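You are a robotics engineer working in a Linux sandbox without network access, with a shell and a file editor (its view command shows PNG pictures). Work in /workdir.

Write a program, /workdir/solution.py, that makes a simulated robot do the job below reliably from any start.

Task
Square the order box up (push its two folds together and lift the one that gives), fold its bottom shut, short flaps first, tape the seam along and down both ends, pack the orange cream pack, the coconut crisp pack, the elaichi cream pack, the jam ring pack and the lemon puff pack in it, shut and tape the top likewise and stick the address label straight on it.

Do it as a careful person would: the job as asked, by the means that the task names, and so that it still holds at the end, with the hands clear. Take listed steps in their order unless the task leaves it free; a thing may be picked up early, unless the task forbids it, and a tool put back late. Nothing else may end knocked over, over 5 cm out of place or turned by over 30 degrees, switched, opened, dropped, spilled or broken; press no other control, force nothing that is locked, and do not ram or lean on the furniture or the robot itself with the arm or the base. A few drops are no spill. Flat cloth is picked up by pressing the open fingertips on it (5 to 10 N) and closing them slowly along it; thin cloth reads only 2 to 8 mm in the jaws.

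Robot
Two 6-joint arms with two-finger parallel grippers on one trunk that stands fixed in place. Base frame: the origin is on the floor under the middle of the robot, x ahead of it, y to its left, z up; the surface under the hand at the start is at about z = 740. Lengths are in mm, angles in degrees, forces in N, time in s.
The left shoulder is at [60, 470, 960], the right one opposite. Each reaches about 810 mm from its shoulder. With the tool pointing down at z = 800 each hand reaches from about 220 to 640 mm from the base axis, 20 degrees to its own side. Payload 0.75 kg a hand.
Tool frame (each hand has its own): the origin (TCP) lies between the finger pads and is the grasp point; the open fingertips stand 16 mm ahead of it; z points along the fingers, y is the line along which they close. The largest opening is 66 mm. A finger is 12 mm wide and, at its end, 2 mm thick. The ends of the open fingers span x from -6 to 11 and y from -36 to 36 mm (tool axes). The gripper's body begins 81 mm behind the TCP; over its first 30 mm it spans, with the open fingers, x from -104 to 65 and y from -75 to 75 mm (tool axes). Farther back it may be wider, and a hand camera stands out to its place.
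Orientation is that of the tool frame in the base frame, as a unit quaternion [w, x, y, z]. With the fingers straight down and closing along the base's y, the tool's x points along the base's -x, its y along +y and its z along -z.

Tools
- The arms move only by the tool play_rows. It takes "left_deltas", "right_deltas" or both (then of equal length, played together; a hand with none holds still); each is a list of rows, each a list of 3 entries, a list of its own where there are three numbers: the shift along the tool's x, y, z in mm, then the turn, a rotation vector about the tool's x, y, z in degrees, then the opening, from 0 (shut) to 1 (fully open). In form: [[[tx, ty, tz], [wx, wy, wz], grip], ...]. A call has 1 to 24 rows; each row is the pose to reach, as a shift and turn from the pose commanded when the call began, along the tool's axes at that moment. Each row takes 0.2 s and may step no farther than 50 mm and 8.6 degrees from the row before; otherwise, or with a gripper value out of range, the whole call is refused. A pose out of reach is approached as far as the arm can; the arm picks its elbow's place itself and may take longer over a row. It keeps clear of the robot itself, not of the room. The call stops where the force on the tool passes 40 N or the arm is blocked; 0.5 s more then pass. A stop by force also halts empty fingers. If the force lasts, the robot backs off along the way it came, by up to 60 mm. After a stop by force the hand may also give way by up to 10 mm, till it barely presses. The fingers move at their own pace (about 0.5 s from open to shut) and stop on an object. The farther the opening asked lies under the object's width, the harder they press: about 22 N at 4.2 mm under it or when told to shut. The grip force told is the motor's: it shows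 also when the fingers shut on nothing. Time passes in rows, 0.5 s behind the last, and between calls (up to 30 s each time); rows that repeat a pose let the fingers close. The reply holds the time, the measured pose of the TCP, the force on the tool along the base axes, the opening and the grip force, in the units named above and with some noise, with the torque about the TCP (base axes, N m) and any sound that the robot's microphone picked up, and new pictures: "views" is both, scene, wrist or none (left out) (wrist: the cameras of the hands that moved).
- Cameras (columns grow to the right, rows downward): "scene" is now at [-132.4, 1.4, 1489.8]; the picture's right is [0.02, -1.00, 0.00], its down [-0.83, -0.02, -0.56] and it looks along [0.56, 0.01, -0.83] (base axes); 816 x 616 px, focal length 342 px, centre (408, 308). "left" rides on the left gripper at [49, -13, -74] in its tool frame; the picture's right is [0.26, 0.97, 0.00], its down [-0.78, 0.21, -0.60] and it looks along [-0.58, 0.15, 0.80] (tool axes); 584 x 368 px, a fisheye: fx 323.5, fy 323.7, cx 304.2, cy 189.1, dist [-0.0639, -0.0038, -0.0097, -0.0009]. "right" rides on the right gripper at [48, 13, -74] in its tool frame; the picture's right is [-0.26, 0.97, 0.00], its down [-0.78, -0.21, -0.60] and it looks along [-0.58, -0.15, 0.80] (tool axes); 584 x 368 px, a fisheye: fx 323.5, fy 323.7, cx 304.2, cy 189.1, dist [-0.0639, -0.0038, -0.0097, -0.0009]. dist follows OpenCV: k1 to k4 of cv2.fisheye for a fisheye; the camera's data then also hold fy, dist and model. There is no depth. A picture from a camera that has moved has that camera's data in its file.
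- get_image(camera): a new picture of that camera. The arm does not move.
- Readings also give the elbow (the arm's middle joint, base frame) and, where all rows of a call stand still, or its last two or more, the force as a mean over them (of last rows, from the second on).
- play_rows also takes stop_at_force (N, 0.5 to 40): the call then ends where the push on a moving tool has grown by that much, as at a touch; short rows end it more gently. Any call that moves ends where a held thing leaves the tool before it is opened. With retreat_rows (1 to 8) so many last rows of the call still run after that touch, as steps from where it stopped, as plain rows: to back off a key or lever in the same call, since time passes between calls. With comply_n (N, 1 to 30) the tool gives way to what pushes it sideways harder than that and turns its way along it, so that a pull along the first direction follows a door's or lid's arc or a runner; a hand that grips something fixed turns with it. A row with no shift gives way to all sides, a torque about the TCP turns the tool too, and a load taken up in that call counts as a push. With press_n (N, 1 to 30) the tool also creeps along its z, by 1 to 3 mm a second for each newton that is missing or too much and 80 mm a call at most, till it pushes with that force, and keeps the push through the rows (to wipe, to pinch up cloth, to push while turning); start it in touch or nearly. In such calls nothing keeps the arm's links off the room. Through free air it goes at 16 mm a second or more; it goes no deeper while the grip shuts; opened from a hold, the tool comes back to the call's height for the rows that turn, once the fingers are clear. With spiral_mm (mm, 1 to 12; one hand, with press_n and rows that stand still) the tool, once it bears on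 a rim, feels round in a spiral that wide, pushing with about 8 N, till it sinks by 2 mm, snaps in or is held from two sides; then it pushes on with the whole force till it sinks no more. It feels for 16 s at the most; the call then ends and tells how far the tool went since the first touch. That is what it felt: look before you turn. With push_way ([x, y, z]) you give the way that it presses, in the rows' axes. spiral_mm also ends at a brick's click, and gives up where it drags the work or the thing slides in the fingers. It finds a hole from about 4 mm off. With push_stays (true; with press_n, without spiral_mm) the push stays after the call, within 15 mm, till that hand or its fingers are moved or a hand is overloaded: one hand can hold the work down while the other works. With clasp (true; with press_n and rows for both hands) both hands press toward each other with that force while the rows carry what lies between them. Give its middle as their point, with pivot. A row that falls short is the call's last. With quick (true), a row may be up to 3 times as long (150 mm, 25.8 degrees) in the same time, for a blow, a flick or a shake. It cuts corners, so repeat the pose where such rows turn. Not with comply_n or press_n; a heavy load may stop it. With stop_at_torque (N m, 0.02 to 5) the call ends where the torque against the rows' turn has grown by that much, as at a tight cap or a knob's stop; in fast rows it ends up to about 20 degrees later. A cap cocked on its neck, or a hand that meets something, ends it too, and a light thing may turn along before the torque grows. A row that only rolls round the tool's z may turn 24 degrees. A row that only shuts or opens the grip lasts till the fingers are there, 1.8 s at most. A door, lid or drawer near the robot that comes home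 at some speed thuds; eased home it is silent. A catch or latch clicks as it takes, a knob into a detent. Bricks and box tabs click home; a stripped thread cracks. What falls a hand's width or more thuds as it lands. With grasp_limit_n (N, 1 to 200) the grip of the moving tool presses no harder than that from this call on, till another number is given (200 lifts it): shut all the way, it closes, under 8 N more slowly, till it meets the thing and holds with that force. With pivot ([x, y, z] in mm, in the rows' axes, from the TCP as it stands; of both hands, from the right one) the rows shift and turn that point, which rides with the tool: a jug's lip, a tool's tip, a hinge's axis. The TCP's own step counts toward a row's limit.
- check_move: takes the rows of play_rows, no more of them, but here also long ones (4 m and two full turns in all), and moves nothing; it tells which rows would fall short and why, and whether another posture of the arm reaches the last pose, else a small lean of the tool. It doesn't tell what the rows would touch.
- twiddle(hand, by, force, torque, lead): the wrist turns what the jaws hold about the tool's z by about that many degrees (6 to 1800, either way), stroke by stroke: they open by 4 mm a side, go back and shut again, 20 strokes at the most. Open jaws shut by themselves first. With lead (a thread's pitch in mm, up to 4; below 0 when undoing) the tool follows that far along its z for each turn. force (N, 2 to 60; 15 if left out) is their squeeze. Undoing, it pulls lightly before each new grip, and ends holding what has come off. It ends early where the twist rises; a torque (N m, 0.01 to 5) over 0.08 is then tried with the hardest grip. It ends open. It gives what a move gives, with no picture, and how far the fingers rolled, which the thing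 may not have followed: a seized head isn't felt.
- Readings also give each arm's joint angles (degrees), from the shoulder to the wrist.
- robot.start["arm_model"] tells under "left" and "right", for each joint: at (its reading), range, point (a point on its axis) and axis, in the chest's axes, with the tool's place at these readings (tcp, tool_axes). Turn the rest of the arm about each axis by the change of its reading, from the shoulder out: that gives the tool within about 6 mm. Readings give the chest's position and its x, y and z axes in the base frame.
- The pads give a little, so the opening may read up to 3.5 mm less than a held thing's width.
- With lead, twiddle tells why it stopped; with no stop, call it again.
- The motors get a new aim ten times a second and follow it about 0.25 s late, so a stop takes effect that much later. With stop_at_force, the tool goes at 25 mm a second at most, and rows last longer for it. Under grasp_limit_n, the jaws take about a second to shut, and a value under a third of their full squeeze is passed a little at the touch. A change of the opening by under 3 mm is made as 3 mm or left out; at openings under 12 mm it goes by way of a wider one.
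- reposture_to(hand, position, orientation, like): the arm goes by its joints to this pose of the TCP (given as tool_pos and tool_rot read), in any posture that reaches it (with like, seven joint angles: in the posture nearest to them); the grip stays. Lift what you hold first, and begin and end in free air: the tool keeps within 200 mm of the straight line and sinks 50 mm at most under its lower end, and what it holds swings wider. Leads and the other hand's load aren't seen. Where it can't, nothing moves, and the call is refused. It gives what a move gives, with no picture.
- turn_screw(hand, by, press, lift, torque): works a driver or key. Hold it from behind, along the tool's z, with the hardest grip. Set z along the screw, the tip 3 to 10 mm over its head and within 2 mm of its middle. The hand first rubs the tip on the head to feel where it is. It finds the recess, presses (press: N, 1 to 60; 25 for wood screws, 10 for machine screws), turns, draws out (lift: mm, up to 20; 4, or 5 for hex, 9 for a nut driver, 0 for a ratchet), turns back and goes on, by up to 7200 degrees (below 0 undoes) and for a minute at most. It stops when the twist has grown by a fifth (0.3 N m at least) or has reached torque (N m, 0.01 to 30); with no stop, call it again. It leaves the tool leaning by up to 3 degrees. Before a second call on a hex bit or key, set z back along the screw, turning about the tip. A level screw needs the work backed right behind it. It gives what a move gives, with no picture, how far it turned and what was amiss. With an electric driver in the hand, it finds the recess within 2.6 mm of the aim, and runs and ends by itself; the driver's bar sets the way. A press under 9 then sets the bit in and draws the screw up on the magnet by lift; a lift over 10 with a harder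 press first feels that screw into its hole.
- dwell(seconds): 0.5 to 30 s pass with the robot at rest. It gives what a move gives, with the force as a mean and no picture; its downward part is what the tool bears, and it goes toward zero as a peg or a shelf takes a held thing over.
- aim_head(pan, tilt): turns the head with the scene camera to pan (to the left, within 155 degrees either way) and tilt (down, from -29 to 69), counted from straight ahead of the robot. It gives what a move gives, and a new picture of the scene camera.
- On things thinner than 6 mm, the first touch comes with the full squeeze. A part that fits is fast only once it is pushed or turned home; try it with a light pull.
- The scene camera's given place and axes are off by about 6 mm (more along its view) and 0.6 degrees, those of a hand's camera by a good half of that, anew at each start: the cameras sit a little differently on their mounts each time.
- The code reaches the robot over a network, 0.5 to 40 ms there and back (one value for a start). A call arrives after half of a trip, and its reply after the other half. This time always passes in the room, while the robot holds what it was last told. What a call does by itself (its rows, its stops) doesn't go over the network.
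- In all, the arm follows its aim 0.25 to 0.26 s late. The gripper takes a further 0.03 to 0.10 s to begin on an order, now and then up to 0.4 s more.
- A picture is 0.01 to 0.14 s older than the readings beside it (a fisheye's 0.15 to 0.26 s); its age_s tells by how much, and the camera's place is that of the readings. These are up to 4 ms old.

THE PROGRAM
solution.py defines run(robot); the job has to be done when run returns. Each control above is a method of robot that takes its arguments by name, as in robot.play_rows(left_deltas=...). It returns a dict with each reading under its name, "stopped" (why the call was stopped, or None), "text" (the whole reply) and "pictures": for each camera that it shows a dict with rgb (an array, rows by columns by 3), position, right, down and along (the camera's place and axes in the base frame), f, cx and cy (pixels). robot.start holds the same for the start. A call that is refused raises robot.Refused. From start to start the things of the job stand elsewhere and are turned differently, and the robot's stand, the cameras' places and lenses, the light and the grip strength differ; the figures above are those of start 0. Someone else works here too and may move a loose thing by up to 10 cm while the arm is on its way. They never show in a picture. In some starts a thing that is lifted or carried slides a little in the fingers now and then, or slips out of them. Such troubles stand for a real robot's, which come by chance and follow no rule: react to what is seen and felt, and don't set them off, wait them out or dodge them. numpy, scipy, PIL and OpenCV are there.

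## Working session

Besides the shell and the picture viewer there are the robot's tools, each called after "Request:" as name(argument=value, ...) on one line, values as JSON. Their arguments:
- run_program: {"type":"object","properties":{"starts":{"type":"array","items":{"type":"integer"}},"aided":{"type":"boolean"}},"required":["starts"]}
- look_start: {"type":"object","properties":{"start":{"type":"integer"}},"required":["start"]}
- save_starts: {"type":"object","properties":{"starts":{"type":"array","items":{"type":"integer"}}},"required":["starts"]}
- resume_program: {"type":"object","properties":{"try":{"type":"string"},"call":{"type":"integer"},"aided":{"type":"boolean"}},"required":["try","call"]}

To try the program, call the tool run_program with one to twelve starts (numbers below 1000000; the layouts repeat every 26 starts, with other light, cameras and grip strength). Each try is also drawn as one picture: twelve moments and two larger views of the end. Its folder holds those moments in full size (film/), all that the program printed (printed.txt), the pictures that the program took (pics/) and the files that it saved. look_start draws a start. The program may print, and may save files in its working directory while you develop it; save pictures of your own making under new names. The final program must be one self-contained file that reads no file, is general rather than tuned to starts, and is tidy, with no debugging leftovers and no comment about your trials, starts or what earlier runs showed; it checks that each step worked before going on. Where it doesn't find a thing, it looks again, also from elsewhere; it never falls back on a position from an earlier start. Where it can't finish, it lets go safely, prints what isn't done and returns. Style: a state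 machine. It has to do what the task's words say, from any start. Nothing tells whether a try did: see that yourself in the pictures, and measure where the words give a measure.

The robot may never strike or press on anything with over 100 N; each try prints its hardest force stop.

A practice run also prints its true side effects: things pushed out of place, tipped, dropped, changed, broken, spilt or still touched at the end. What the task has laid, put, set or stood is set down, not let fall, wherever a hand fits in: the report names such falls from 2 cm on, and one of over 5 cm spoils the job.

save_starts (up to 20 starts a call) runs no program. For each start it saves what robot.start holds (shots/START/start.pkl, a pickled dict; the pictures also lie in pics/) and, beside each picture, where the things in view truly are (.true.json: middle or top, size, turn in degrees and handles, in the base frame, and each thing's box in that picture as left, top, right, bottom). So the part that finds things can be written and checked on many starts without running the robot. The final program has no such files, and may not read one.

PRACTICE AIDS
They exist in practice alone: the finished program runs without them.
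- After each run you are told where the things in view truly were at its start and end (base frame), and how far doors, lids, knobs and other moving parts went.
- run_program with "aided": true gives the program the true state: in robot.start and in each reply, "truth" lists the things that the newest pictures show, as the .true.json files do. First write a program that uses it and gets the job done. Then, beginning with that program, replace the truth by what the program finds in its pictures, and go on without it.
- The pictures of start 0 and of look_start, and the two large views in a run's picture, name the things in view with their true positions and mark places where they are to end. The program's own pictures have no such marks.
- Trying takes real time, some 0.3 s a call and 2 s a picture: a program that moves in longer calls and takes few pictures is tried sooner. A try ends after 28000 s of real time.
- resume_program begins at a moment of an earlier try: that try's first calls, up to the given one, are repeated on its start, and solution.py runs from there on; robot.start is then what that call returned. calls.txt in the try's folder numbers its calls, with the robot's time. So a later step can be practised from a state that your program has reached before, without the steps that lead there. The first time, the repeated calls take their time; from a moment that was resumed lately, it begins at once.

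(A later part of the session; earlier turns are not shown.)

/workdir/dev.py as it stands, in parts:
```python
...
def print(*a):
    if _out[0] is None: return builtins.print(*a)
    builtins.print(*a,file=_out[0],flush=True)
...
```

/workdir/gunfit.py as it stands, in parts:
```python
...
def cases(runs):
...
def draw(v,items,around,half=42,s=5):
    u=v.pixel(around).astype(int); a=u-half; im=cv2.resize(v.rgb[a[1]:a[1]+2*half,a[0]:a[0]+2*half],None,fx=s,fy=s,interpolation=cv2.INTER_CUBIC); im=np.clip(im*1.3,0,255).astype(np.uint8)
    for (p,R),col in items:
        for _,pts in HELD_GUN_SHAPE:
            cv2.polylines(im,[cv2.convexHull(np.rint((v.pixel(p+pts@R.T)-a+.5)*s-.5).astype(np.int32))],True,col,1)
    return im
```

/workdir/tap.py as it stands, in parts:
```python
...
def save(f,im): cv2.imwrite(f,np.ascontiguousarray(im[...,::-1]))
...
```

```bash
cd /workdir && cat src/d_paths.py src/e_box.py; cat gunfit.py inhand.py
```

```text
# ------------------------------------------------------- ways through free air

class Block:
    """A box-shaped piece of the room that the arms keep out of."""

    def __init__(self, centre, size, axes=np.eye(3)):
        self.centre, self.half, self.axes = np.asarray(centre, float), np.asarray(size, float) / 2, axes

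    def distance(self, points):
        over = np.abs((points - self.centre) @ self.axes) - self.half
        return np.linalg.norm(np.maximum(over, 0), axis=-1) + np.minimum(over.max(-1), 0)


FURNITURE = [Block((600, 0, TABLE - 200), (2000, 2000, 400)), Block((-330, 0, 433), (1000, 1400, 800)),
             Block((-170, 0, 1200), (200, 200, 800))]


def lattice(xs, ys, zs):
    return np.stack(np.meshgrid(xs, ys, zs), -1).reshape(-1, 3).astype(float)


PALM = np.vstack([lattice((-22, 22), np.linspace(-76, 76, 7), (-97, -71)), lattice((40, 62), (-24, 24), (-90, -70)),
                  lattice((-42, 20), (-35, 0, 35), (-120, -150, -175, -200)),
                  *(lattice([x], (-23, 23), [z]) for x, z in ((-100, -92), (-117, -117), (-80, -135), (-70, -100)))])
FINGER = vec((-4, 1, 17), (8, 1, 17), (-11, 10, 0), (11, 10, 0), (-19, 20, -25), (16, 20, -25), (-27, 25, -48),
             (27, 25, -48), (-19, 5, -25), (16, 5, -25))


def outline(arm, q):
    """Balls (centres and radii) that cover an arm and what it carries."""
    p, R, joints, _ = chain(arm.shoulder, q)
    finger = FINGER + Y * arm.grip * 33
    hand = p + np.vstack([PALM, finger, finger * (1, -1, 1), arm.carried]) @ R.T
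    links = np.vstack([np.linspace(joints[1], joints[2], 7), np.linspace(joints[2], joints[3], 9)])
    return np.vstack([hand, links]), np.repeat((0.0, 40.0), (len(hand), len(links)))


def clearance(body, arm, q):
    """How far an arm at these joint angles stays from the room and from the other arm."""
    points, radii = outline(arm, q)
    other = body.left if arm is body.right else body.right
    others, other_radii = outline(other, other.goal_q)
    room = min((block.distance(points) - radii).min() for block in FURNITURE + list(body.blocks.values()))
    return min(room, (cdist(points, others) - radii[:, None] - other_radii).min() - 10)


def joint_gap(one, other):
    return np.abs((other - one) * (3, 3, 2, 1, 1, 0.6)).sum(-1)


def leg_is_free(body, arm, one, other):
    """Whether the straight way between two nodes (joint angles, margin) keeps its distance and spares what is carried."""
    count = int(joint_gap(one[0], other[0]) / 7) + 2
    strain = max(MOST_TORQUE, *(arm.torque(q)[1] + 0.1 for q, _ in (one, other)))
    for i in sorted(range(count), key=lambda i: -(i & -i)):
        q = one[0] + (other[0] - one[0]) * i / count
        margin = min(30, one[1] + 3 * i, other[1] + 3 * (count - i))
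        if (clearance(body, arm, q) < margin or (chain(arm.shoulder, q)[1] @ arm.underside)[2] > 0.55
                or arm.torque(q)[1] > strain):
            return False
    return True


def find_way(body, arm, goal):
    """Joint angles to pass through on a free way to the goal: two trees of ways grow towards each other."""
    def node(q):
        return q, min(30, clearance(body, arm, q) - 3)

    def nearest(tree, q):
        return min(tree, key=lambda way: joint_gap(way[-1][0], q))

    def shortened(way):
        last = next(i for i in range(len(way) - 1, 0, -1) if i == 1 or leg_is_free(body, arm, way[0], way[i]))
        return [way[last][0]] + (shortened(way[last:]) if last < len(way) - 1 else [])

    random, ends = np.random.default_rng(0), [node(arm.goal_q), node(goal)]
    if leg_is_free(body, arm, *ends):
        return [goal]
    trees = [[[end]] for end in ends]
    for attempt in range(3000):
        own, other = trees[attempt % 2], trees[1 - attempt % 2]
        q = goal + (arm.goal_q - goal) * random.uniform(0, 1, 2).repeat(3)
        q[:3] += (REST[arm.name][:3] - q[:3]) * random.uniform(0, 1)
        q = q + random.normal(0, 1, 6) * (15, 12, 12, 25, 25, 25) * min(2, attempt / 30)
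        way = nearest(own, q)
        new = node(way[-1][0] + (q - way[-1][0]) * min(1, random.uniform(30, 200) / joint_gap(way[-1][0], q)))
        if joint_room(new[0]) < 8 or abs(new[0][4]) < 10 or new[1] < min(30, way[-1][1] + 5) or arm.torque(new[0])[1] > MOST_TORQUE:
            continue
        if leg_is_free(body, arm, way[-1], new):
            own.append(way + [new])
            rest = nearest(other, new[0])
            if leg_is_free(body, arm, new, rest[-1]):
                way = own[-1] + rest[::-1]
                return shortened(way[::-1] if attempt % 2 else way)
    raise Trouble(f'the {arm.name} arm finds no free way')


def travel(body, arm, goal):
    """Takes an arm to these joint angles without touching anything."""
    for end in find_way(body, arm, goal):
        start = arm.goal_q
        count = int(np.abs((end - start) / (40, 30, 30, 50, 40, 70)).max()) + 1
        for q in np.linspace(start, end, count + 1)[1:]:
            body.swing(arm, q)


def posture_for(arm, route, margin=4):
    """Joint angles for the first pose of a route from which the arm can follow all of it with most room."""
    rated = []
    for first in postures(arm.shoulder, *route[0][:2]):
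        q, room = first, joint_room(first)
        for (p0, R0, *_), (p1, R1, *_) in zip(route, route[1:]):
            twist = turn_of(R0.T @ R1)
            count = int(max(np.linalg.norm(p1 - p0) / 30, np.linalg.norm(twist) / 6)) + 1
            for k in np.linspace(0, 1, count + 1)[1:]:
                found = postures(arm.shoulder, p0 + (p1 - p0) * k, R0 @ turn(twist * k))
                new = min(found, key=lambda near: np.abs(near - q).sum(), default=q + 90)
                room = min(room, joint_room(new), abs(new[4]) - 4, 2 * (22 - np.abs(new - q).max()))
                q = new
        if room > margin:
            rated.append((min(room, 20) - np.abs(first - arm.goal_q).sum() / 100, first))
    if not rated:
        raise Trouble(f'the {arm.name} arm has no posture for {np.round(route[0][0])}')
    return max(rated, key=lambda item: item[0])[1]


def reach(body, arm, route):
    """Takes an arm to the first pose of a route, in a posture that can follow the rest of it."""
    travel(body, arm, posture_for(arm, route))


def peek(body, arm, target, way, distance):
    """A picture of a place from this distance, looking this way with a hand's camera."""
    along, down = unit(vec(-0.58, 0.15 * arm.side, 0.8)), unit(vec(-0.78, 0.21 * arm.side, -0.6))
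    options = []
    for up in (Z, -Z, X, -X, Y, -Y):
        if abs(up @ unit(way)) < 0.9:
            R = frame(way, up) @ frame(along, down).T
            p = target - unit(way) * distance - R @ vec(48.5, -13 * arm.side, -74)
            options += [q for q in postures(arm.shoulder, p, R) if joint_room(q) > 6 and clearance(body, arm, q) > 25]
    if not options:
        raise Trouble(f'the {arm.name} arm cannot look at {np.round(target)}')
    travel(body, arm, min(options, key=lambda q: np.abs(q - arm.q).sum()))
    return body.look(arm)


# ------------------------------------------------------------ seeing the box

UPRIGHT, LYING, BOTTOM_UP = 0, 90, 180
OPEN, SHUT = (0, 0, 0, 0), (90, 90, 90, 90)
FLAP = 91.0


@dataclass(frozen=True)
class Box:
    """The order box. Its axes are its length, front to back, and bottom to top.

    Walls and flaps are listed as front, left, back, right; a flap is open at 0 and shut at 90 degrees."""
    x: float
    y: float
    yaw: float
    roll: float = LYING
    shear: float = 90.0
    bottom: tuple = OPEN
    top: tuple = OPEN

    @cached_property
    def axes(self):
        return turn(Z * self.yaw) @ turn(X * self.roll)

    @cached_property
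    def panels(self):
        """The four corners of each wall and each flap, with the box resting on the table."""
        side = vec(-cosd(self.shear), sind(self.shear), 0) * 180
        folds = [vec(-130, -90, 0), vec(130, -90, 0), vec(130, -90, 0) + side, vec(-130, -90, 0) + side]
        walls, flaps = [], []
        for i in range(4):
            out = np.cross(unit(folds[(i + 1) % 4] - folds[i]), Z)
            a, b = folds[i] + 2 * out, folds[(i + 1) % 4] + 2 * out
            half = Z * (49 if i % 2 else 53)
            walls.append([a - half, b - half, b + half, a + half])
            for up, angle in ((-1, self.bottom[i]), (1, self.top[i])):
                reach = FLAP * (Z * up * cosd(angle) - out * sind(angle))
                flaps.append([a + up * half, a + up * half + reach, b + up * half + reach, b + up * half])
        corners = np.array(walls + flaps) @ self.axes.T
        return corners + vec(self.x, self.y, TABLE + 2 * (self.roll != BOTTOM_UP) - corners[..., 2].min())

    @property
    def centre(self):
        return self.panels[0].mean(0) + 92 * self.axes[:, 1]

    @property
    def level_axes(self):
        """The directions along and across the box on the table."""
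        return turn(Z * self.yaw).T[:2]

    @property
    def end(self):
        """Which end is up."""
        return 'bottom' if self.roll == BOTTOM_UP else 'top'

    @property
    def lid(self):
        """The middle of the upper face."""
        return self.centre + Z * (180 * sind(self.shear) - 87 if self.roll == LYING else 55)

    @property
    def block(self):
        axes = turn(Z * self.yaw)
        corners = self.panels.reshape(-1, 3) @ axes
        return Block(axes @ (corners.min(0) + corners.max(0)) / 2, np.ptp(corners, axis=0) + 4, axes)

    @property
    def ajar(self):
        """The box with its long flaps sprung back after they were shut."""
        return replace(self, **{self.end: (50, 88, 50, 88)})

    def at(self, site, part=1.0):
        """The box after this part of the way to a site (x, y, yaw)."""
        return replace(self, x=self.x + (site[0] - self.x) * part, y=self.y + (site[1] - self.y) * part,
                       yaw=self.yaw + (site[2] - self.yaw) * part)

    def is_at(self, site, mm, degrees):
        return np.hypot(self.x - site[0], self.y - site[1]) < mm and abs(self.yaw - site[2]) < degrees

    def hides(self, eye, points):
        """Which points lie behind the card as seen from the eye."""
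        origin = self.panels[:, 0]
        sides = self.panels[:, [1, 3]] - origin[:, None]
        sizes = np.linalg.norm(sides, axis=2)
        normal = np.cross(sides[:, 0], sides[:, 1]) / sizes.prod(1)[:, None]
        rays = points - eye
        depth = ((origin - eye) * normal).sum(1) / (rays @ normal.T + 1e-9)
        hits = np.einsum('npk,psk->nps', eye + depth[..., None] * rays[:, None] - origin, sides) / sizes
        behind = np.abs(np.einsum('npk,pk->np', points[:, None] - origin, normal)) > 3
        return (behind & (depth < 1) & (depth > 0) & ((hits > 1) & (hits < sizes - 1)).all(2)).any(1)

    def edges(self, eye, pitch=10.0):
        """The ends of short pieces of the edges and creases that can be seen from the eye."""
        pieces = []
        for corners in self.panels:
            for a, b in zip(corners[:3], corners[1:]):
                marks = np.linspace(a, b, int(np.linalg.norm(b - a) / pitch) + 1)
                pieces.append(np.stack([marks[:-1], marks[1:]], 1))
        pieces = np.concatenate(pieces)
        return pieces[~self.hides(eye, pieces.mean(1))]

    def with_flap(self, end, i, angle):
        angles = list(getattr(self, end))
        angles[i] = angle
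        return replace(self, **{end: tuple(angles)})


def chroma(view):
    """Log brightness, warmth (red over blue) and redness (red over green) of each pixel."""
    log = np.log(view.rgb.astype(np.float32) + 4)
    return log.mean(2), log[..., 0] - log[..., 2], log[..., 0] - log[..., 1]


class EdgeMap:
    """How clearly a picture shows an edge or a thin line, at each pixel and in each of 16 directions."""

    def __init__(self, view):
        self.view = view
        bright, warm, _ = chroma(view)
        rows, columns = np.mgrid[-10:11, -10:11].astype(np.float32)
        fine = []
        for angle in np.arange(16) * 180 / 16:
            along, across = columns * cosd(angle) + rows * sind(angle), rows * cosd(angle) - columns * sind(angle)
            bell = np.exp(-along ** 2 / 32 - across ** 2 / 2.4)
            step, line = bell * across, bell * (across ** 2 - (bell * across ** 2).sum() / bell.sum())
            energy = np.sqrt(sum((weight * cv2.filter2D(channel, -1, kernel / np.abs(kernel).sum())) ** 2
                                 for channel, kernel, weight in ((bright, step, 1), (bright, line, 1.3), (warm, step, 2))))
            strength = energy / (energy + 0.04)
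            fine.append(strength - cv2.GaussianBlur(strength, (0, 0), 4))
        self.fine = np.array(fine)
        self.wide = np.array([cv2.GaussianBlur(cv2.dilate(layer, np.ones((3, 3))), (0, 0), 1.2) for layer in fine])

    def outline(self, box, pitch=10.0):
        """A box's visible pieces of edge, and the pixels that each stands for; overlapping ones share them."""
        pieces = box.edges(self.view.p, pitch)
        ends = self.view.pixel(pieces)
        run, middle = ends[:, 1] - ends[:, 0], ends.mean(1)
        length = np.linalg.norm(run, axis=1) + 1e-6
        way, apart = run / length[:, None], middle[None] - middle[:, None]
        along = np.abs((apart * way[:, None]).sum(2))
        across = apart[..., 0] * way[:, None, 1] - apart[..., 1] * way[:, None, 0]
        overlap = np.clip((length + length[:, None]) / 2 - along, 0, np.minimum(length, length[:, None]))
        shared = (overlap * np.exp(-across ** 2 / 8) * (way @ way.T) ** 16).sum(1)
        return pieces, length ** 2 / shared

    def strength(self, pieces, maps):
        ends = self.view.pixel(pieces)
        run, middle = ends[..., 1, :] - ends[..., 0, :], ends.mean(-2)
        layer = np.rint(np.arctan2(run[..., 1], run[..., 0]) * 16 / np.pi) % 16
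        return map_coordinates(maps, [layer, middle[..., 1], middle[..., 0]], order=1)

    def rate(self, box):
        pieces, weights = self.outline(box)
        return (self.strength(pieces, self.fine) - 0.06) @ weights

    def clarity(self, box):
        pieces, weights = self.outline(box)
        return self.strength(pieces, self.fine) @ weights / weights.sum()

    def settle(self, box, reach=4.0):
        """Shifts and turns a box till its edges lie on those of the picture."""
        (pieces, weights), middle = self.outline(box), vec(box.x, box.y, 0)
        steps, best = lattice(*[(-1, 0, 1)] * 3) * (1, 1, 0.4), np.zeros(3)
        while reach > 0.2:
            tries = best + steps * reach
            turns = Rotation.from_rotvec(tries[:, 2:] * Z, degrees=True).as_matrix()
            moved = np.einsum('tij,nej->tnei', turns, pieces - middle) + (middle + tries * (1, 1, 0))[:, None, None]
            pick = (self.strength(moved, self.fine) @ weights).argmax()
            best, reach = tries[pick], reach * (0.5 if pick == 13 else 0.95)
        return replace(box, x=box.x + best[0], y=box.y + best[1], yaw=box.yaw + best[2])

    def search(self, box, reach, swing):
        """The best place for a box of this shape within a reach (mm) and a swing (degrees) of where it is given."""
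        shifts = lattice(*[np.arange(-reach, reach + 1, 8)] * 2, [0])
        found = []
        for yaw in box.yaw + np.arange(-swing, swing + 1, 3):
            pieces, weights = self.outline(replace(box, yaw=yaw), 30)
            scores = (self.strength(pieces + shifts[:, None, None], self.wide) - 0.1) @ weights
            found += [(scores[i], box.x + shifts[i, 0], box.y + shifts[i, 1], yaw) for i in scores.argsort()[-2:]]
        return max((self.settle(replace(box, x=x, y=y, yaw=yaw)) for _, x, y, yaw in sorted(found)[-5:]), key=self.rate)

    def fit_flaps(self, box, end, which, angles=range(-12, 150, 3)):
        for i in which:
            box = max((box.with_flap(end, i, angle) for angle in angles), key=self.rate)
        return box

    def fit_shear(self, box, angles):
        return max((replace(box, shear=angle) for angle in angles), key=self.rate)
from tap import *
import glob,re
def cases(runs):
    out=[]
    for run in runs:
        L={e['n']:e for e in readlog(run)}; snaps=sorted(glob.glob(f'/workdir/runs/{run}/snap/*.pkl'),key=lambda f:int(f.split('/')[-1][:-4])); job=pickle.load(open(snaps[1],'rb'))[0]; a=job.right
        for l in open(f'/workdir/runs/{run}/out.txt'):
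            if 'see_gun_in_hand' in l and '!!' not in l:
                n=int(l.split()[0]); v=loadview(f'/workdir/runs/{run}/p/{n:03d}_scene.pkl'); a.read(L[n-1]['r']); p,R=a.pose
                g=[t for k,t in v.truth.items() if 'gun' in k]
                if not g: continue
                g=g[0]; c=np.array(g['centre']); h=np.array(g['handles'][0]); A=R@gun_in_hand(35)[1]
                for _ in range(3): A=turn(np.degrees(np.cross(A@unit(vec(-93,-17.5,0)),unit(h-c))))@A
                tb=truth_box(v.truth,v.box)[0]
                out.append(dict(run=run,n=n,v=v,p=p,R=R,c=c,A=A,tb=tb,g=g))
    return out
def draw(v,items,around,half=42,s=5):
    u=v.pixel(around).astype(int); a=u-half; im=cv2.resize(v.rgb[a[1]:a[1]+2*half,a[0]:a[0]+2*half],None,fx=s,fy=s,interpolation=cv2.INTER_CUBIC); im=np.clip(im*1.3,0,255).astype(np.uint8)
    for (p,R),col in items:
        for _,pts in HELD_GUN_SHAPE:
            cv2.polylines(im,[cv2.convexHull(np.rint((v.pixel(p+pts@R.T)-a+.5)*s-.5).astype(np.int32))],True,col,1)
    return im
import sys,glob
from tap import *
def series(run):
    L=readlog(run); snaps=sorted(glob.glob(f'/workdir/runs/{run}/snap/*.pkl'),key=lambda f:int(f.split('/')[-1][:-4])); job=pickle.load(open(snaps[1],'rb'))[0]; a=job.right; out=[]
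    for e in L:
        r=e['r']
        if 'right_tool_pos' not in r or e['n']<2: continue
        g=[t for t in r.get('truth',[]) if 'gun' in t['name']]
        if g and 15<r['right_opening']<28:
            a.read(r); p,R=a.pose; c=np.array(g[0]['centre']); h=np.array(g[0]['handles'][0]); d=unit(c-h)@R; m=(c-p)@R
            if np.linalg.norm(m)<110: out.append((e['n'],e['name'][:4],m,np.degrees(np.arctan2(d[2],-d[0])),np.degrees(np.arcsin(d[1]))-10.7,r['right_opening'],r['right_finger_force'],g[0]['tilt'],r['time']))
    return out
if __name__=='__main__':
    for run in sys.argv[1:]:
        S=series(run); print(run); last=None; s=''
        for n,nm,m,sl,yw,o,f,t,tm in S:
            if last is None or n-last[0]>6 or abs(sl-last[1])>2.2 or abs(yw-last[2])>2.5 or np.linalg.norm(m-last[3])>5:
                s+=('\n' if last and n-prev>6 else ' ')+f'{n}{I(m)}s{sl:.0f}y{yw:.0f}t{t:.0f}'; last=(n,sl,yw,m)
            else: last=(n,)+last[1:]
            prev=n
        print(s,f'F{f}')
```

```bash
cd /workdir && ls runs | tail -30 && cat tap.py | head -150
```

```text
061_start1
062_start1
063_start1
064_start1
065_start1
066_start1
067_start1
068_start2
069_start2
070_start2
071_start2
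072_start2
073_start2
074_start2
075_start2
076_start2
077_start2
078_start2
079_start2
080_start2
081_start0
081_start2
082_start0
082_start19
082_start2
082_start3
082_start7
083_start2
083_start28
084_start2
"""development tap around the robot: log, pictures, truth, snapshots"""
import os,sys,pickle,builtins,time
os.environ.setdefault('OMP_NUM_THREADS','1')
from lib import *
np.set_printoptions(precision=1,suppress=True,linewidth=220)
_out=[None]
def say(*a):
    builtins.print(*a,file=_out[0] or sys.stdout,flush=True)
class Tap:
    def __init__(s,robot,n=0):
        _out[0]=open('out.txt','w'); s.robot=robot; s.Refused=robot.Refused; s.start=robot.start; s.n=n; s.truth={}; s.now={}; s.log=open('log.pkl','wb'); s.take('start',{},robot.start)
    def take(s,name,k,r):
        if r.get('truth'): s.now={t['name'].replace('order box ',''):t for t in r['truth']}; s.truth.update(s.now)
        for c,d in (r.get('pictures') or {}).items():
            os.makedirs('p',exist_ok=True); cv2.imwrite(f'p/{s.n:03d}_{c}.png',d['rgb'][...,::-1])
        s.reply=r; s.t=r.get('time',getattr(s,'t',0) if 't' in s.__dict__ else 0)
        rr={a:b for a,b in r.items() if a not in('pictures','text')}; rr['pictures']={c:{a:b for a,b in d.items() if a!='rgb'} for c,d in (r.get('pictures') or {}).items()}
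        pickle.dump(dict(n=s.n,name=name,k=k,r=rr),s.log); s.log.flush()
    def __getattr__(s,name):
        def f(**k):
            try: r=getattr(s.robot,name)(**k)
            except s.Refused as e: say('REFUSED',name,e,I(k.get('like',[]))); raise
            s.n+=1; s.take(name,k,r); return r
        return f
def readlog(run):
    f=open(f'/workdir/runs/{run}/log.pkl','rb'); L=[]
    while True:
        try: L.append(pickle.load(f))
        except EOFError: return L
SHOWQ=[False]
def I(v): return '('+' '.join(str(int(round(x))) for x in v)+')'
def armstr(a):
    p,R=a.pose; return f'{a.name[0].upper()}{I(p)} lag{I(a.lag)} push{I(a.felt)} F{I(a.force)} o{a.opening:.0f}'+(f' q{I(a.q)}' if SHOWQ[0] else '')
def extra(r):
    return {k:v for k,v in r.items() if k not in('text','pictures','truth','time','stopped','taken','arm_model') and not k.startswith(('left_','right_','chest','head')) and 'joints allow' not in k and 'stops so' not in k} or ''
VERB=[True]
_calls=[None]
def note(*a):
    if _calls[0] is None: _calls[0]=open('calls.log','w')
    builtins.print(*a,file=_calls[0],flush=True)
def where():
    import traceback
    return '/'.join(f'{t.name}:{t.lineno}' for t in traceback.extract_stack() if t.filename.endswith('lib.py') and t.name not in('run','move','go','both','_play','call','travel','reach','swing','<listcomp>','grip'))[-70:]
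JOB=[None]
def tbox(job):
    try:
        b,e=truth_box(job.body.robot.now,job.box); return (bs(b) if b else '')+(f' e{e:.0f}' if 5<e<99 else '')+(f" tilt{job.body.robot.now['order box']['tilt']:.0f}" if 'order box' in job.body.robot.now and b and b.roll==90 else '')
    except Exception as x: return 'box?'
def tthing(job,key):
    for n,t in job.body.robot.now.items():
        if key in n and 'tray' not in n and 'feeder' not in n: return f"{I(t.get('centre') or t.get('middle') or t.get('top'))} yaw{t.get('yaw',0):.1f} tilt{t.get('tilt',0):.0f}"
    return '?'
def troller(job):
    """the true roller in the true box's frame (along, across, over the lid)"""
    try:
        T=job.body.robot.now; g=[t for n,t in T.items() if 'gun' in n][0]; b=truth_box(T,job.box)[0]; c=np.array(g['centre']); h=np.array(g['handles'][0])
        A=job.right.pose[1]@job.gun_hold[1]; want=unit(h-c); have=A@unit(vec(-93,-17.5,0)); A=turn(np.degrees(np.cross(have,want)))@A
        return 'TR'+I((c+A@ROLLER-b.lid)@turn(Z*b.yaw))+f' box({b.x:.0f} {b.y:.0f} {b.yaw:.0f})'
    except Exception as x: return 'TR?'
def save_job(job,state):
    t=job.body.robot; e=job.__dict__.pop('edges',None); job.body.robot=None; os.makedirs('snap',exist_ok=True)
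    pickle.dump((job,state),open(f'snap/{t.n}.pkl','wb')); job.body.robot=t; job.edges=e
class Halt(BaseException): pass
UNTIL=[None]; MAXTROUBLE=[99]
STATES=[]
def _wrap():
    import lib,functools
    play,swing,look=Body._play,Body.swing,Body.look
    def _play(s,plans):
        try: play(s,plans)
        finally: note(s.robot.n,where(),' | '.join(armstr(a) for a in plans),(s.robot.reply['stopped'] or '')[:90],extra(s.robot.reply),(troller(JOB[0]) if JOB[0].right.holds=='gun' else tbox(JOB[0])) if JOB[0] and s.robot.now else '')
    def _swing(s,arm,q,*a,**k):
        try: swing(s,arm,q,*a,**k)
        finally: note(s.robot.n,where(),'swing',arm.name[0].upper()+I(arm.pose[0]),'q'+I(arm.q),(s.robot.reply['stopped'] or '')[:90],extra(s.robot.reply))
    def _look(s,arm=None):
        v=look(s,arm); v.n=s.robot.n; d={k:x for k,x in v.__dict__.items() if k not in('rgb','arm')}; d['name']=arm.name if arm else 'scene'; d['truth']=s.robot.now
        os.makedirs('p',exist_ok=True)
        if JOB[0]: d['box']=JOB[0].box
        pickle.dump(d,open(f'p/{v.n:03d}_{d["name"]}.pkl','wb')); note(v.n,where(),'look',d['name'])
        return v
    Body._play,Body.swing,Body.look=_play,_swing,_look
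    lib.print=lambda *a:(say('  !!',JOB[0].body.robot.n,*a),builtins.print(*a))
    def after(name,text):
        f=getattr(Job,name)
        @functools.wraps(f)
        def g(s,*a,**k):
            r=f(s,*a,**k); say('   ',s.body.robot.n,name,text(s,r,*a)); return r
        setattr(Job,name,g)
    fp=lib.fit_place
    def fit_place(view,shape,place,*a):
        r=fp(view,shape,place,*a)
        if JOB[0] and getattr(view,'arm',None) and not DRY[0]: say('     ',JOB[0].body.robot.n,'fit',shape[0][0],I(r[0].p),f'{r[0].yaw:.0f} share {r[1]:.2f} off',I((r[0].p-place.p)@place.axes))
        return r
    lib.fit_place=fit_place
    after('see_box',lambda s,r,*a:f'{bs(s.box)} c{s.edges.clarity(s.box):.2f} T{tbox(s)}' if not DRY[0] else '')
    after('see_flaps',lambda s,r,*a:f'{bs(s.box)} T{tbox(s)}')
    after('see_shear',lambda s,r,*a:f'{bs(s.box)}')
    after('see_gun',lambda s,r:f'{I(s.gun.p)} {s.gun.yaw:.1f} T{tthing(s,"gun")}')
    after('see_pack',lambda s,r,n:f'{n} {I(r.p)} {r.yaw:.1f} T{tthing(s,n)}')
    after('see_gun_in_hand',lambda s,r:f'{I(s.right.pose[0]+s.right.pose[1]@s.gun_hold[0])} slant{wrap(turn_of(s.gun_hold[1]@turn(Y*180))[1]):.1f} {I(s.gun_hold[0])} {I((s.right.pose[0]+s.right.pose[1]@s.right.contact-s.box.lid)@turn(Z*s.box.yaw))} {troller(s)}')
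    after('roll_tape',lambda s,r,*a:f'{a[-1]} rips {r} {s.body.heard.count("snap")*"SNAP"} {armstr(s.right)} {troller(s)}')
    for name in Job.STATES if hasattr(Job,'STATES') else [n for n,f in vars(Job).items() if callable(f) and f.__code__.co_firstlineno>=Job.survey.__code__.co_firstlineno and f.__code__.co_argcount==1 and ('return self.' in __import__('inspect').getsource(f) or n=='return_gun') and not n.startswith('see_')]:
        def make(f,name):
            @functools.wraps(f)
            def g(s):
                key=(name,len(s.to_do)); s.tries[key]-=1; save_job(s,name); s.tries[key]+=1
                say(f'== {s.body.robot.n} {name} try{s.attempt} t={s.body.robot.t:.0f} real={time.time()-T0:.0f}',tbox(s) if s.body.robot.now else '')
                if UNTIL[0] and UNTIL[0](s,name): raise Halt
                try: return f(s)
                except Trouble as e:
                    import traceback
                    say('  !! at','/'.join(f'{t.name}:{t.lineno}' for t in traceback.extract_tb(e.__traceback__) if t.filename.endswith('lib.py')))
                    MAXTROUBLE[0]-=1
                    if MAXTROUBLE[0]<0: say('  !!',s.body.robot.n,e); raise Halt
                    raise
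            return g
        setattr(Job,name,make(getattr(Job,name),name)); STATES.append(name)
DRY=[False]; T0=time.time()
_wrap()
def dev(robot,run=None,n=0,until=None,troubles=99,state=None,before=None):
    """runs the job, from a snapshot if one is named"""
    if run:
        job,name=pickle.load(open(f'/workdir/runs/{run}/snap/{n}.pkl','rb')); job.body.robot=Tap(robot,n)
    else: job,name=Job(Tap(robot)),None
    if not hasattr(job,'bare'): job.bare=[up_first_end, onto_seam, along_seam, down_last_end]
    JOB[0]=job; MAXTROUBLE[0]=troubles
    UNTIL[0]=(lambda s,name:name==until) if isinstance(until,str) else until
    name=state or name
    try:
        if before: before(job)
        job.run(name and getattr(job,name))
    except Halt:
        say('HALT',job.body.robot.n)
        if not DRY[0]: job.body.look()
    except Exception:
        import traceback; say(traceback.format_exc()[-1500:])
    say('END',job.body.robot.n,f't={job.body.robot.t:.0f} real={time.time()-T0:.0f}')
    return job
def loadview(f):
    f=f[:-4] if f[-4]=='.' else f
    v=View.__new__(View); v.__dict__.update(pickle.load(open(f+'.pkl','rb'))); v.rgb=cv2.imread(f+'.png')[...,::-1].copy(); v.arm=None; return v
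def angles(b):
    T=b.robot.now
    say('   ANG',' '.join(f"{''.join(w[0] for w in n.split())}={t['now']:.3g}" for n,t in sorted(T.items()) if 'now' in t),'| box',*[T.get('order box',{}).get(k) for k in('centre','yaw','tilt')])
def tell(b,*names):
    for n,t in b.robot.now.items():
        if any(k in n for k in names): say('   T',n,{k:v for k,v in t.items() if k not in('name','box','moves','shut_open')})
def save(f,im): cv2.imwrite(f,np.ascontiguousarray(im[...,::-1]))
def tip(p,R,g=None,f=None): return (p-TIP*R[:,2],R,g,f)
def lookpose(arm,target,direction,dist,up=Z):
```

```bash
cd /workdir && for r in 082_start3 082_start7 082_start19 081_start2; do echo "#### $r"; grep -E "see_gun_in_hand|roll_tape|!!" runs/$r/out.txt | sed -E 's/R\([^)]*\) lag/lag/; s/ F\([^)]*\) o[0-9]+//' | cut -c1-170; done | head -150
```

```text
#### 082_start3
    275 roll_tape (-172, 34, -15) rips 0  lag(-2 1 -4) push(0 0 2) TR(-168 -26 36) box(399 -94 147)
    277 see_gun_in_hand (617 -226 1095) slant37.5 (-46 17 33) (-170 -25 33) TR(-167 -27 36) box(399 -94 147)
    285 roll_tape (-152, 34, -10) rips 3  lag(1 -3 -2) push(0 0 1) TR(-156 -4 31) box(396 -96 147)
    286 roll_tape (-118, 30, -10) rips 0  lag(0 -4 -6) push(1 0 2) TR(-121 -2 25) box(396 -96 147)
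    288 see_gun_in_hand (558 -205 1096) slant37.0 (-46 17 32) (-121 6 26) TR(-121 -2 25) box(396 -96 147)
    295 roll_tape (-50, 36, -10) rips 3  lag(2 -2 -2) push(-1 0 1) TR(-46 -3 38) box(398 -95 147)
    296 roll_tape (-50, 36, -10) rips 0  lag(2 -2 -2) push(-1 -1 1) TR(-47 -2 37) box(398 -95 147)
    305 roll_tape (-55, 30, 24) rips 0  lag(-4 2 -7) push(-3 -3 5) TR(-45 -5 24) box(398 -95 147)
    307 see_gun_in_hand (431 -120 1113) slant38.0 (-47 17 30) (-50 0 24) TR(-45 -5 24) box(398 -95 147)
    319 roll_tape (124, 34, 50) rips 4  lag(-5 1 -7) push(0 0 3) TR(132 -2 30) box(398 -95 147)
    320 roll_tape (124, 36, 50) rips 0  lag(-5 2 -7) push(0 0 3) TR(132 -1 31) box(398 -95 147)
    321 roll_tape (172, 24, 60) rips 0  lag(-1 3 -2) push(-1 -2 1) TR(178 -5 23) box(398 -95 147)
    327 roll_tape (180, 0, 58) rips 2  lag(-6 1 -7) push(0 0 2) TR(196 2 -12) box(399 -95 147)
    329 roll_tape (208, 70, 45) rips 0 SNAP lag(-7 1 -5) push(0 0 2) TR(226 3 62) box(399 -95 147)
  !! at pack:1793/take_pack:1828/confirm:1333
  !! 483 pack: the elaichi cream pack has been moved
    689 roll_tape (-172, 34, -15) rips 0  lag(-1 1 -3) push(-1 -1 1) TR(-167 -6 37) box(385 -114 145)
    691 see_gun_in_hand (594 -261 1006) slant34.0 (-50 17 26) (-170 -8 33) TR(-167 -7 37) box(385 -114 145)
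    699 roll_tape (-152, 34, -10) rips 3  lag(-3 -4 -5) push(2 2 1) TR(-169 -1 25) box(385 -113 145)
    700 roll_tape (-118, 30, -10) rips 0  lag(-3 0 -3) push(0 0 1) TR(-130 -5 25) box(385 -113 145)
    702 see_gun_in_hand (537 -229 1009) slant36.0 (-51 17 25) (-115 -3 29) TR(-130 -6 25) box(385 -113 145)
    712 roll_tape (-50, 36, -10) rips 0  lag(-1 0 -1) push(1 0 1) TR(-59 1 32) box(384 -113 145)
    713 roll_tape (-118, 30, -10) rips 0  lag(0 2 0) push(-1 -1 0) TR(-126 -1 28) box(384 -113 145)
    715 see_gun_in_hand (538 -228 1013) slant35.0 (-53 17 22) (-117 3 33) TR(-126 -1 28) box(384 -113 145)
    725 roll_tape (-50, 36, -10) rips 0  lag(0 -1 0) push(0 0 1) TR(-33 13 46) box(384 -113 145)
  !! at tape_seam:1735
  !! 725 tape_seam: the tape has not caught on the flaps
    763 roll_tape (-172, 34, -15) rips 0  lag(-2 1 -2) push(0 0 1) TR(-167 -10 38) box(384 -113 145)
    765 see_gun_in_hand (592 -260 1006) slant35.0 (-50 17 26) (-170 -10 33) TR(-165 -9 37) box(384 -113 145)
    773 roll_tape (-152, 34, -10) rips 4  lag(-2 -3 -5) push(2 1 2) TR(-163 -9 26) box(384 -113 145)
    774 roll_tape (-118, 30, -10) rips 0  lag(-3 0 -2) push(1 1 0) TR(-126 -12 26) box(384 -113 145)
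    776 see_gun_in_hand (540 -224 1009) slant38.2 (-49 17 28) (-116 -10 30) TR(-126 -13 25) box(384 -113 145)
    783 roll_tape (-50, 36, -10) rips 2  lag(-1 -1 -1) push(1 1 0) TR(-55 3 35) box(384 -113 145)
    784 roll_tape (-50, 36, -10) rips 0  lag(-1 -1 0) push(1 1 0) TR(-55 3 35) box(384 -113 145)
    793 roll_tape (-55, 30, 24) rips 0  lag(-2 1 -4) push(-3 -3 5) TR(-58 3 32) box(384 -113 145)
    795 see_gun_in_hand (415 -143 1026) slant37.2 (-51 17 28) (-53 6 26) TR(-58 4 32) box(384 -113 145)
    808 roll_tape (124, 34, 50) rips 5  lag(-5 0 -7) push(-1 -1 3) TR(125 2 37) box(384 -112 145)
    809 roll_tape (124, 36, 50) rips 0  lag(-5 0 -7) push(0 -1 3) TR(126 2 38) box(384 -112 145)
    810 roll_tape (172, 24, 60) rips 0  lag(-2 1 -4) push(-1 -2 2) TR(176 3 28) box(384 -112 145)
    816 roll_tape (180, 0, 58) rips 3  lag(-6 0 -7) push(0 1 2) TR(188 11 -2) box(384 -113 145)
    818 roll_tape (208, 70, 45) rips 0 SNAP lag(-6 0 -6) push(0 0 3) TR(215 10 68) box(384 -112 145)
  !! 941 The box is packed, taped and labelled.
#### 082_start7
    289 roll_tape (-172, 34, -15) rips 0  lag(-1 1 -3) push(0 -1 1) TR(-164 -7 35) box(403 -96 146)
    291 see_gun_in_hand (616 -235 1095) slant33.5 (-49 17 27) (-171 -9 33) TR(-164 -7 34) box(403 -96 146)
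    299 roll_tape (-152, 34, -10) rips 4  lag(1 -2 0) push(0 1 0) TR(-170 -6 29) box(399 -98 145)
    300 roll_tape (-118, 30, -10) rips 0  lag(-1 -2 -5) push(1 0 2) TR(-135 -6 21) box(399 -98 145)
    302 see_gun_in_hand (559 -206 1097) slant32.0 (-49 17 26) (-118 7 27) TR(-133 -4 21) box(400 -98 145)
    312 roll_tape (-50, 36, -10) rips 2  lag(-1 0 7) push(1 1 -2) TR(-68 -12 37) box(396 -99 145)
    313 roll_tape (-50, 36, -10) rips 0  lag(-1 0 7) push(2 1 -2) TR(-68 -12 37) box(396 -99 145)
    322 roll_tape (-55, 30, 24) rips 0  lag(-5 3 -4) push(-2 -2 4) TR(-59 -4 29) box(398 -97 145)
    324 see_gun_in_hand (432 -123 1116) slant31.0 (-53 17 20) (-49 10 27) TR(-59 -3 28) box(398 -97 145)
    336 roll_tape (124, 34, 50) rips 6 SNAP lag(-7 2 -9) push(0 -1 3) TR(123 -15 29) box(398 -97 145)
    337 roll_tape (124, 36, 50) rips 0  lag(-7 2 -9) push(0 -1 3) TR(123 -15 31) box(398 -97 145)
    338 roll_tape (172, 24, 60) rips 0  lag(-2 2 -5) push(-1 -2 2) TR(170 -18 23) box(398 -97 145)
    344 roll_tape (180, 0, 58) rips 0 SNAP lag(-7 1 -8) push(1 1 2) TR(200 -10 -21) box(398 -96 145)
    345 roll_tape (172, 24, 60) rips 0  lag(-6 2 -9) push(0 0 3) TR(190 -11 2) box(398 -96 145)
    351 roll_tape (180, 0, 58) rips 2  lag(-6 0 -8) push(1 1 2) TR(200 -5 -23) box(398 -96 145)
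    353 roll_tape (208, 70, 45) rips 0 SNAP lag(-8 2 -8) push(0 0 3) TR(236 -6 50) box(398 -96 145)
  !! 390 Tape is missing: onto seam, along seam, down last end
    419 roll_tape (-172, 34, -15) rips 0  lag(-2 1 -3) push(0 -1 1) TR(-164 -5 32) box(398 -96 145)
    421 see_gun_in_hand (609 -238 1096) slant32.5 (-50 17 25) (-170 -4 33) TR(-162 -4 34) box(398 -96 145)
    422 roll_tape (-118, 30, -10) rips 0  lag(1 -3 -6) push(0 0 2) TR(-115 2 26) box(398 -96 145)
    424 see_gun_in_hand (556 -206 1096) slant32.5 (-50 17 25) (-120 2 26) TR(-113 3 26) box(398 -96 145)
    431 roll_tape (-50, 36, -10) rips 3  lag(-1 -3 6) push(3 3 -3) TR(-42 6 46) box(398 -96 145)
    432 roll_tape (-50, 36, -10) rips 0  lag(-1 -3 6) push(3 3 -3) TR(-42 6 46) box(398 -96 145)
    441 roll_tape (-55, 30, 24) rips 0  lag(-5 2 -6) push(-2 -2 4) TR(-41 6 25) box(398 -96 145)
    443 see_gun_in_hand (430 -120 1114) slant33.2 (-52 17 23) (-50 2 25) TR(-40 6 24) box(398 -96 145)
    455 roll_tape (124, 34, 50) rips 5  lag(-6 2 -8) push(0 -1 3) TR(133 3 29) box(398 -96 145)
    456 roll_tape (124, 36, 50) rips 0  lag(-6 3 -8) push(0 0 3) TR(132 5 31) box(398 -96 145)
    457 roll_tape (172, 24, 60) rips 0  lag(-1 2 -3) push(-1 -2 1) TR(177 0 25) box(398 -96 145)
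    463 roll_tape (180, 0, 58) rips 2  lag(-6 1 -8) push(0 0 2) TR(197 6 -12) box(398 -96 145)
    465 roll_tape (208, 70, 45) rips 0 SNAP lag(-6 2 -7) push(0 0 3) TR(227 5 61) box(398 -96 145)
    791 roll_tape (-172, 34, -15) rips 0  lag(-3 2 -2) push(0 -1 2) TR(-164 -6 35) box(380 -123 145)
    793 see_gun_in_hand (589 -267 1007) slant33.8 (-50 17 26) (-168 -8 33) TR(-164 -7 35) box(380 -123 145)
    801 roll_tape (-152, 34, -10) rips 4  lag(-2 -4 -4) push(2 2 0) TR(-168 6 26) box(380 -123 145)
    802 roll_tape (-118, 30, -10) rips 0  lag(-2 1 -3) push(0 -1 1) TR(-132 1 22) box(380 -123 145)
    804 see_gun_in_hand (536 -233 1009) slant32.2 (-49 17 27) (-116 3 29) TR(-132 1 22) box(380 -123 145)
    814 roll_tape (-50, 36, -10) rips 0  lag(-1 -1 -2) push(0 0 1) TR(-52 4 30) box(380 -123 145)
    815 roll_tape (-118, 30, -10) rips 0  lag(-1 2 1) push(-1 -1 0) TR(-116 2 27) box(380 -123 145)
    817 see_gun_in_hand (533 -237 1013) slant31.5 (-52 17 23) (-116 6 33) TR(-118 1 27) box(380 -123 145)
    826 roll_tape (-50, 36, -10) rips 3  lag(0 -2 -1) push(0 0 1) TR(-27 7 44) box(379 -123 145)
    827 roll_tape (-50, 36, -10) rips 0  lag(0 -2 -1) push(0 0 1) TR(-29 5 44) box(379 -123 145)
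    836 roll_tape (-55, 30, 24) rips 0  lag(-4 1 -4) push(-1 -1 3) TR(-28 7 24) box(379 -123 145)
    838 see_gun_in_hand (412 -149 1028) slant32.8 (-52 17 22) (-51 -1 28) TR(-28 7 23) box(379 -123 145)
    850 roll_tape (124, 34, 50) rips 4  lag(-5 -1 -7) push(0 0 3) TR(125 2 31) box(379 -123 145)
    851 roll_tape (124, 36, 50) rips 0  lag(-5 -1 -7) push(0 0 3) TR(125 2 33) box(379 -123 145)
    852 roll_tape (172, 24, 60) rips 0  lag(0 1 -3) push(-1 -2 2) TR(171 -3 26) box(379 -123 145)
    858 roll_tape (180, 0, 58) rips 2  lag(-6 1 -8) push(0 0 3) TR(199 3 -17) box(379 -123 145)
    860 roll_tape (208, 70, 45) rips 0 SNAP lag(-5 0 -6) push(0 0 3) TR(227 5 58) box(379 -123 145)
  !! 984 The box is packed, taped and labelled.
#### 082_start19
    275 roll_tape (-172, 34, -15) rips 0  lag(-2 1 -3) push(0 0 2) TR(-176 -5 30) box(401 -105 145)
    277 see_gun_in_hand (609 -250 1095) slant34.0 (-53 17 22) (-170 -3 33) TR(-174 -4 31) box(401 -105 145)
    285 roll_tape (-152, 34, -10) rips 3  lag(0 -1 1) push(0 0 0) TR(-173 -11 29) box(399 -107 144)
    286 roll_tape (-118, 30, -10) rips 0  lag(-2 -3 -4) push(1 1 1) TR(-139 -8 20) box(399 -107 144)
    288 see_gun_in_hand (558 -215 1098) slant32.0 (-52 17 22) (-118 9 29) TR(-139 -8 20) box(398 -107 144)
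    298 roll_tape (-50, 36, -10) rips 2  lag(-2 1 6) push(2 1 -1) TR(-54 -12 38) box(396 -108 144)
    299 roll_tape (-50, 36, -10) rips 0  lag(-2 0 6) push(1 0 -2) TR(-54 -12 38) box(396 -108 144)
    308 roll_tape (-55, 30, 24) rips 0  lag(-5 3 -6) push(-3 -2 5) TR(-55 -9 23) box(397 -106 144)
    310 see_gun_in_hand (430 -133 1115) slant33.0 (-57 17 15) (-50 7 25) TR(-54 -9 22) box(397 -106 144)
    323 roll_tape (124, 34, 50) rips 6 SNAP lag(-6 2 -6) push(0 0 3) TR(120 -12 33) box(397 -106 144)
    324 roll_tape (124, 36, 50) rips 0  lag(-6 3 -6) push(0 0 3) TR(121 -11 36) box(397 -106 144)
    325 roll_tape (172, 24, 60) rips 0  lag(-3 2 -3) push(0 -2 1) TR(166 -12 29) box(397 -106 144)
    331 roll_tape (180, 0, 58) rips 2 SNAP lag(-7 0 -8) push(1 1 3) TR(198 1 -22) box(398 -106 144)
    333 roll_tape (208, 70, 45) rips 0 SNAP lag(-8 1 -6) push(1 1 2) TR(228 3 54) box(398 -106 144)
  !! at check_tape:1753/put_gun:1487/glide:344/swing:332
  !! 347 check_tape: the right arm was stopped on its way
  !! at check_tape:1753/put_gun:1487/glide:344/swing:332
  !! 360 check_tape: the right arm was stopped on its way
  !! at check_tape:1753/put_gun:1487/glide:344/swing:332
  !! 373 check_tape: the right arm was stopped on its way
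  !! at check_tape:1753/put_gun:1489/grip:390/go:384/move:365/_play:379
  !! 388 stopped in row 1 (right hand): the force on the tool passed its limit at 40 N (the readings are from after the stop); the commanded pose is now the measured one
#### 081_start2
    273 roll_tape (-172, 34, -15) rips 0  lag(-2 2 -4) push(0 -1 2) TR(-161 -21 33) box(398 -101 144)
    275 see_gun_in_hand (607 -239 1094) slant35.8 (-46 17 30) (-169 -21 32) TR(-161 -22 33) box(398 -101 144)
    283 roll_tape (-152, 34, -10) rips 2  lag(2 -2 2) push(0 0 -1) TR(-165 -19 30) box(396 -102 144)
    284 roll_tape (-118, 30, -10) rips 0  lag(-1 -3 -5) push(1 0 2) TR(-128 -17 19) box(396 -102 144)
    286 see_gun_in_hand (548 -214 1095) slant40.2 (-47 17 31) (-119 -9 26) TR(-127 -17 19) box(396 -102 144)
    293 roll_tape (-50, 36, -10) rips 3  lag(2 -2 -1) push(-1 0 1) TR(-53 0 31) box(398 -102 144)
    294 roll_tape (-50, 36, -10) rips 0  lag(2 -2 -1) push(0 0 0) TR(-53 0 31) box(398 -102 144)
    303 roll_tape (-55, 30, 24) rips 0  lag(-6 3 -8) push(-1 -1 4) TR(-52 4 22) box(398 -101 144)
    305 see_gun_in_hand (428 -124 1107) slant39.5 (-52 17 36) (-51 2 18) TR(-52 5 22) box(398 -101 144)
    317 roll_tape (124, 34, 50) rips 5  lag(-6 1 -10) push(0 0 4) TR(132 9 31) box(398 -101 144)
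    318 roll_tape (124, 36, 50) rips 0  lag(-6 2 -8) push(0 0 3) TR(132 9 35) box(398 -101 144)
    319 roll_tape (172, 24, 60) rips 0  lag(-1 2 -3) push(-1 -2 1) TR(178 8 28) box(398 -101 144)
    325 roll_tape (180, 0, 58) rips 2  lag(-8 2 -8) push(0 0 3) TR(196 20 -6) box(399 -100 144)
    327 roll_tape (208, 70, 45) rips 0 SNAP lag(-6 2 -3) push(0 -1 2) TR(223 18 69) box(399 -100 144)
  !! at pack:1775/take_pack:1818/go:384/move:365/_play:379
  !! 474 pack: stopped in row 3 (left hand): the held thing left the tool; the commanded pose is now the measured one
  !! at shut_flaps:1605/fold_top_flaps:1668/lift_off:395/go:384/move:365/_play:379
  !! 655 shut_flaps: stopped in row 9 (left hand): the held thing left the tool; the commanded pose is now the measured one
    728 roll_tape (-172, 34, -15) rips 0  lag(-2 2 -3) push(-1 -1 2) TR(-159 -12 36) box(338 -127 149)
    730 see_gun_in_hand (555 -252 1006) slant34.5 (-49 17 26) (-169 -12 33) TR(-159 -13 35) box(338 -127 149)
    738 roll_tape (-152, 34, -10) rips 4 SNAPSNAP lag(-2 -4 -4) push(1 2 1) TR(-164 -10 22) box(338 -127 149)
    739 roll_tape (-118, 30, -10) rips 0  lag(-4 1 -2) push(1 0 0) TR(-124 -14 20) box(338 -127 149)
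    741 see_gun_in_hand (496 -222 1007) slant40.0 (-49 17 30) (-113 -16 28) TR(-124 -16 21) box(338 -127 149)
    748 roll_tape (-50, 36, -10) rips 4  lag(1 -2 1) push(1 1 -1) TR(-56 3 33) box(338 -127 149)
    749 roll_tape (-50, 36, -10) rips 0  lag(1 -2 1) push(1 1 -1) TR(-56 3 34) box(338 -127 149)
    758 roll_tape (-55, 30, 24) rips 0  lag(-4 0 -4) push(0 0 2) TR(-58 6 28) box(338 -126 149)
    760 see_gun_in_hand (369 -154 1018) slant40.0 (-60 17 35) (-55 6 18) TR(-58 6 28) box(338 -126 149)
    772 roll_tape (124, 34, 50) rips 5  lag(-5 0 -6) push(0 0 3) TR(131 3 41) box(338 -126 149)
    773 roll_tape (124, 36, 50) rips 0  lag(-5 0 -6) push(0 0 3) TR(130 5 43) box(338 -126 149)
    774 roll_tape (172, 24, 60) rips 0  lag(-2 3 -4) push(-1 -2 2) TR(179 2 33) box(338 -126 149)
    780 roll_tape (180, 0, 58) rips 2  lag(-5 -1 -7) push(0 0 3) TR(185 -4 4) box(338 -126 149)
    782 roll_tape (208, 70, 45) rips 0 SNAP lag(-8 1 -6) push(0 0 2) TR(217 -5 74) box(338 -126 149)
  !! at take_label:1824/place_box:1348/slide_box:1378/approach_both:1338/approach:1330/reach:664/posture_for:658
  !! 817 take_label: the left arm has no posture for [256. -81. 907.]
```

```bash
cd /workdir && cat > tmp/g1.py <<'E'
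import sys; sys.path.insert(0,'/workdir')
from gunfit import *
C=cases(['082_start7','082_start19'])
ims=[]
for c in C[:3]+C[6:8]+C[9:10]+C[-3:]:
    v=c['v']; at=c['c']+c['A']@vec(70,-25,0)
    ims.append(draw(v,[],at,half=56,s=4)); print(c['run'],c['n'])
rows=[np.hstack(ims[i:i+3]) for i in (0,3,6)]
save('tmp/m.png',np.vstack(rows))
E
python tmp/g1.py
```

```text
082_start7 291
082_start7 302
082_start7 324
082_start7 793
082_start7 804
082_start7 838
082_start19 277
082_start19 288
082_start19 310
```

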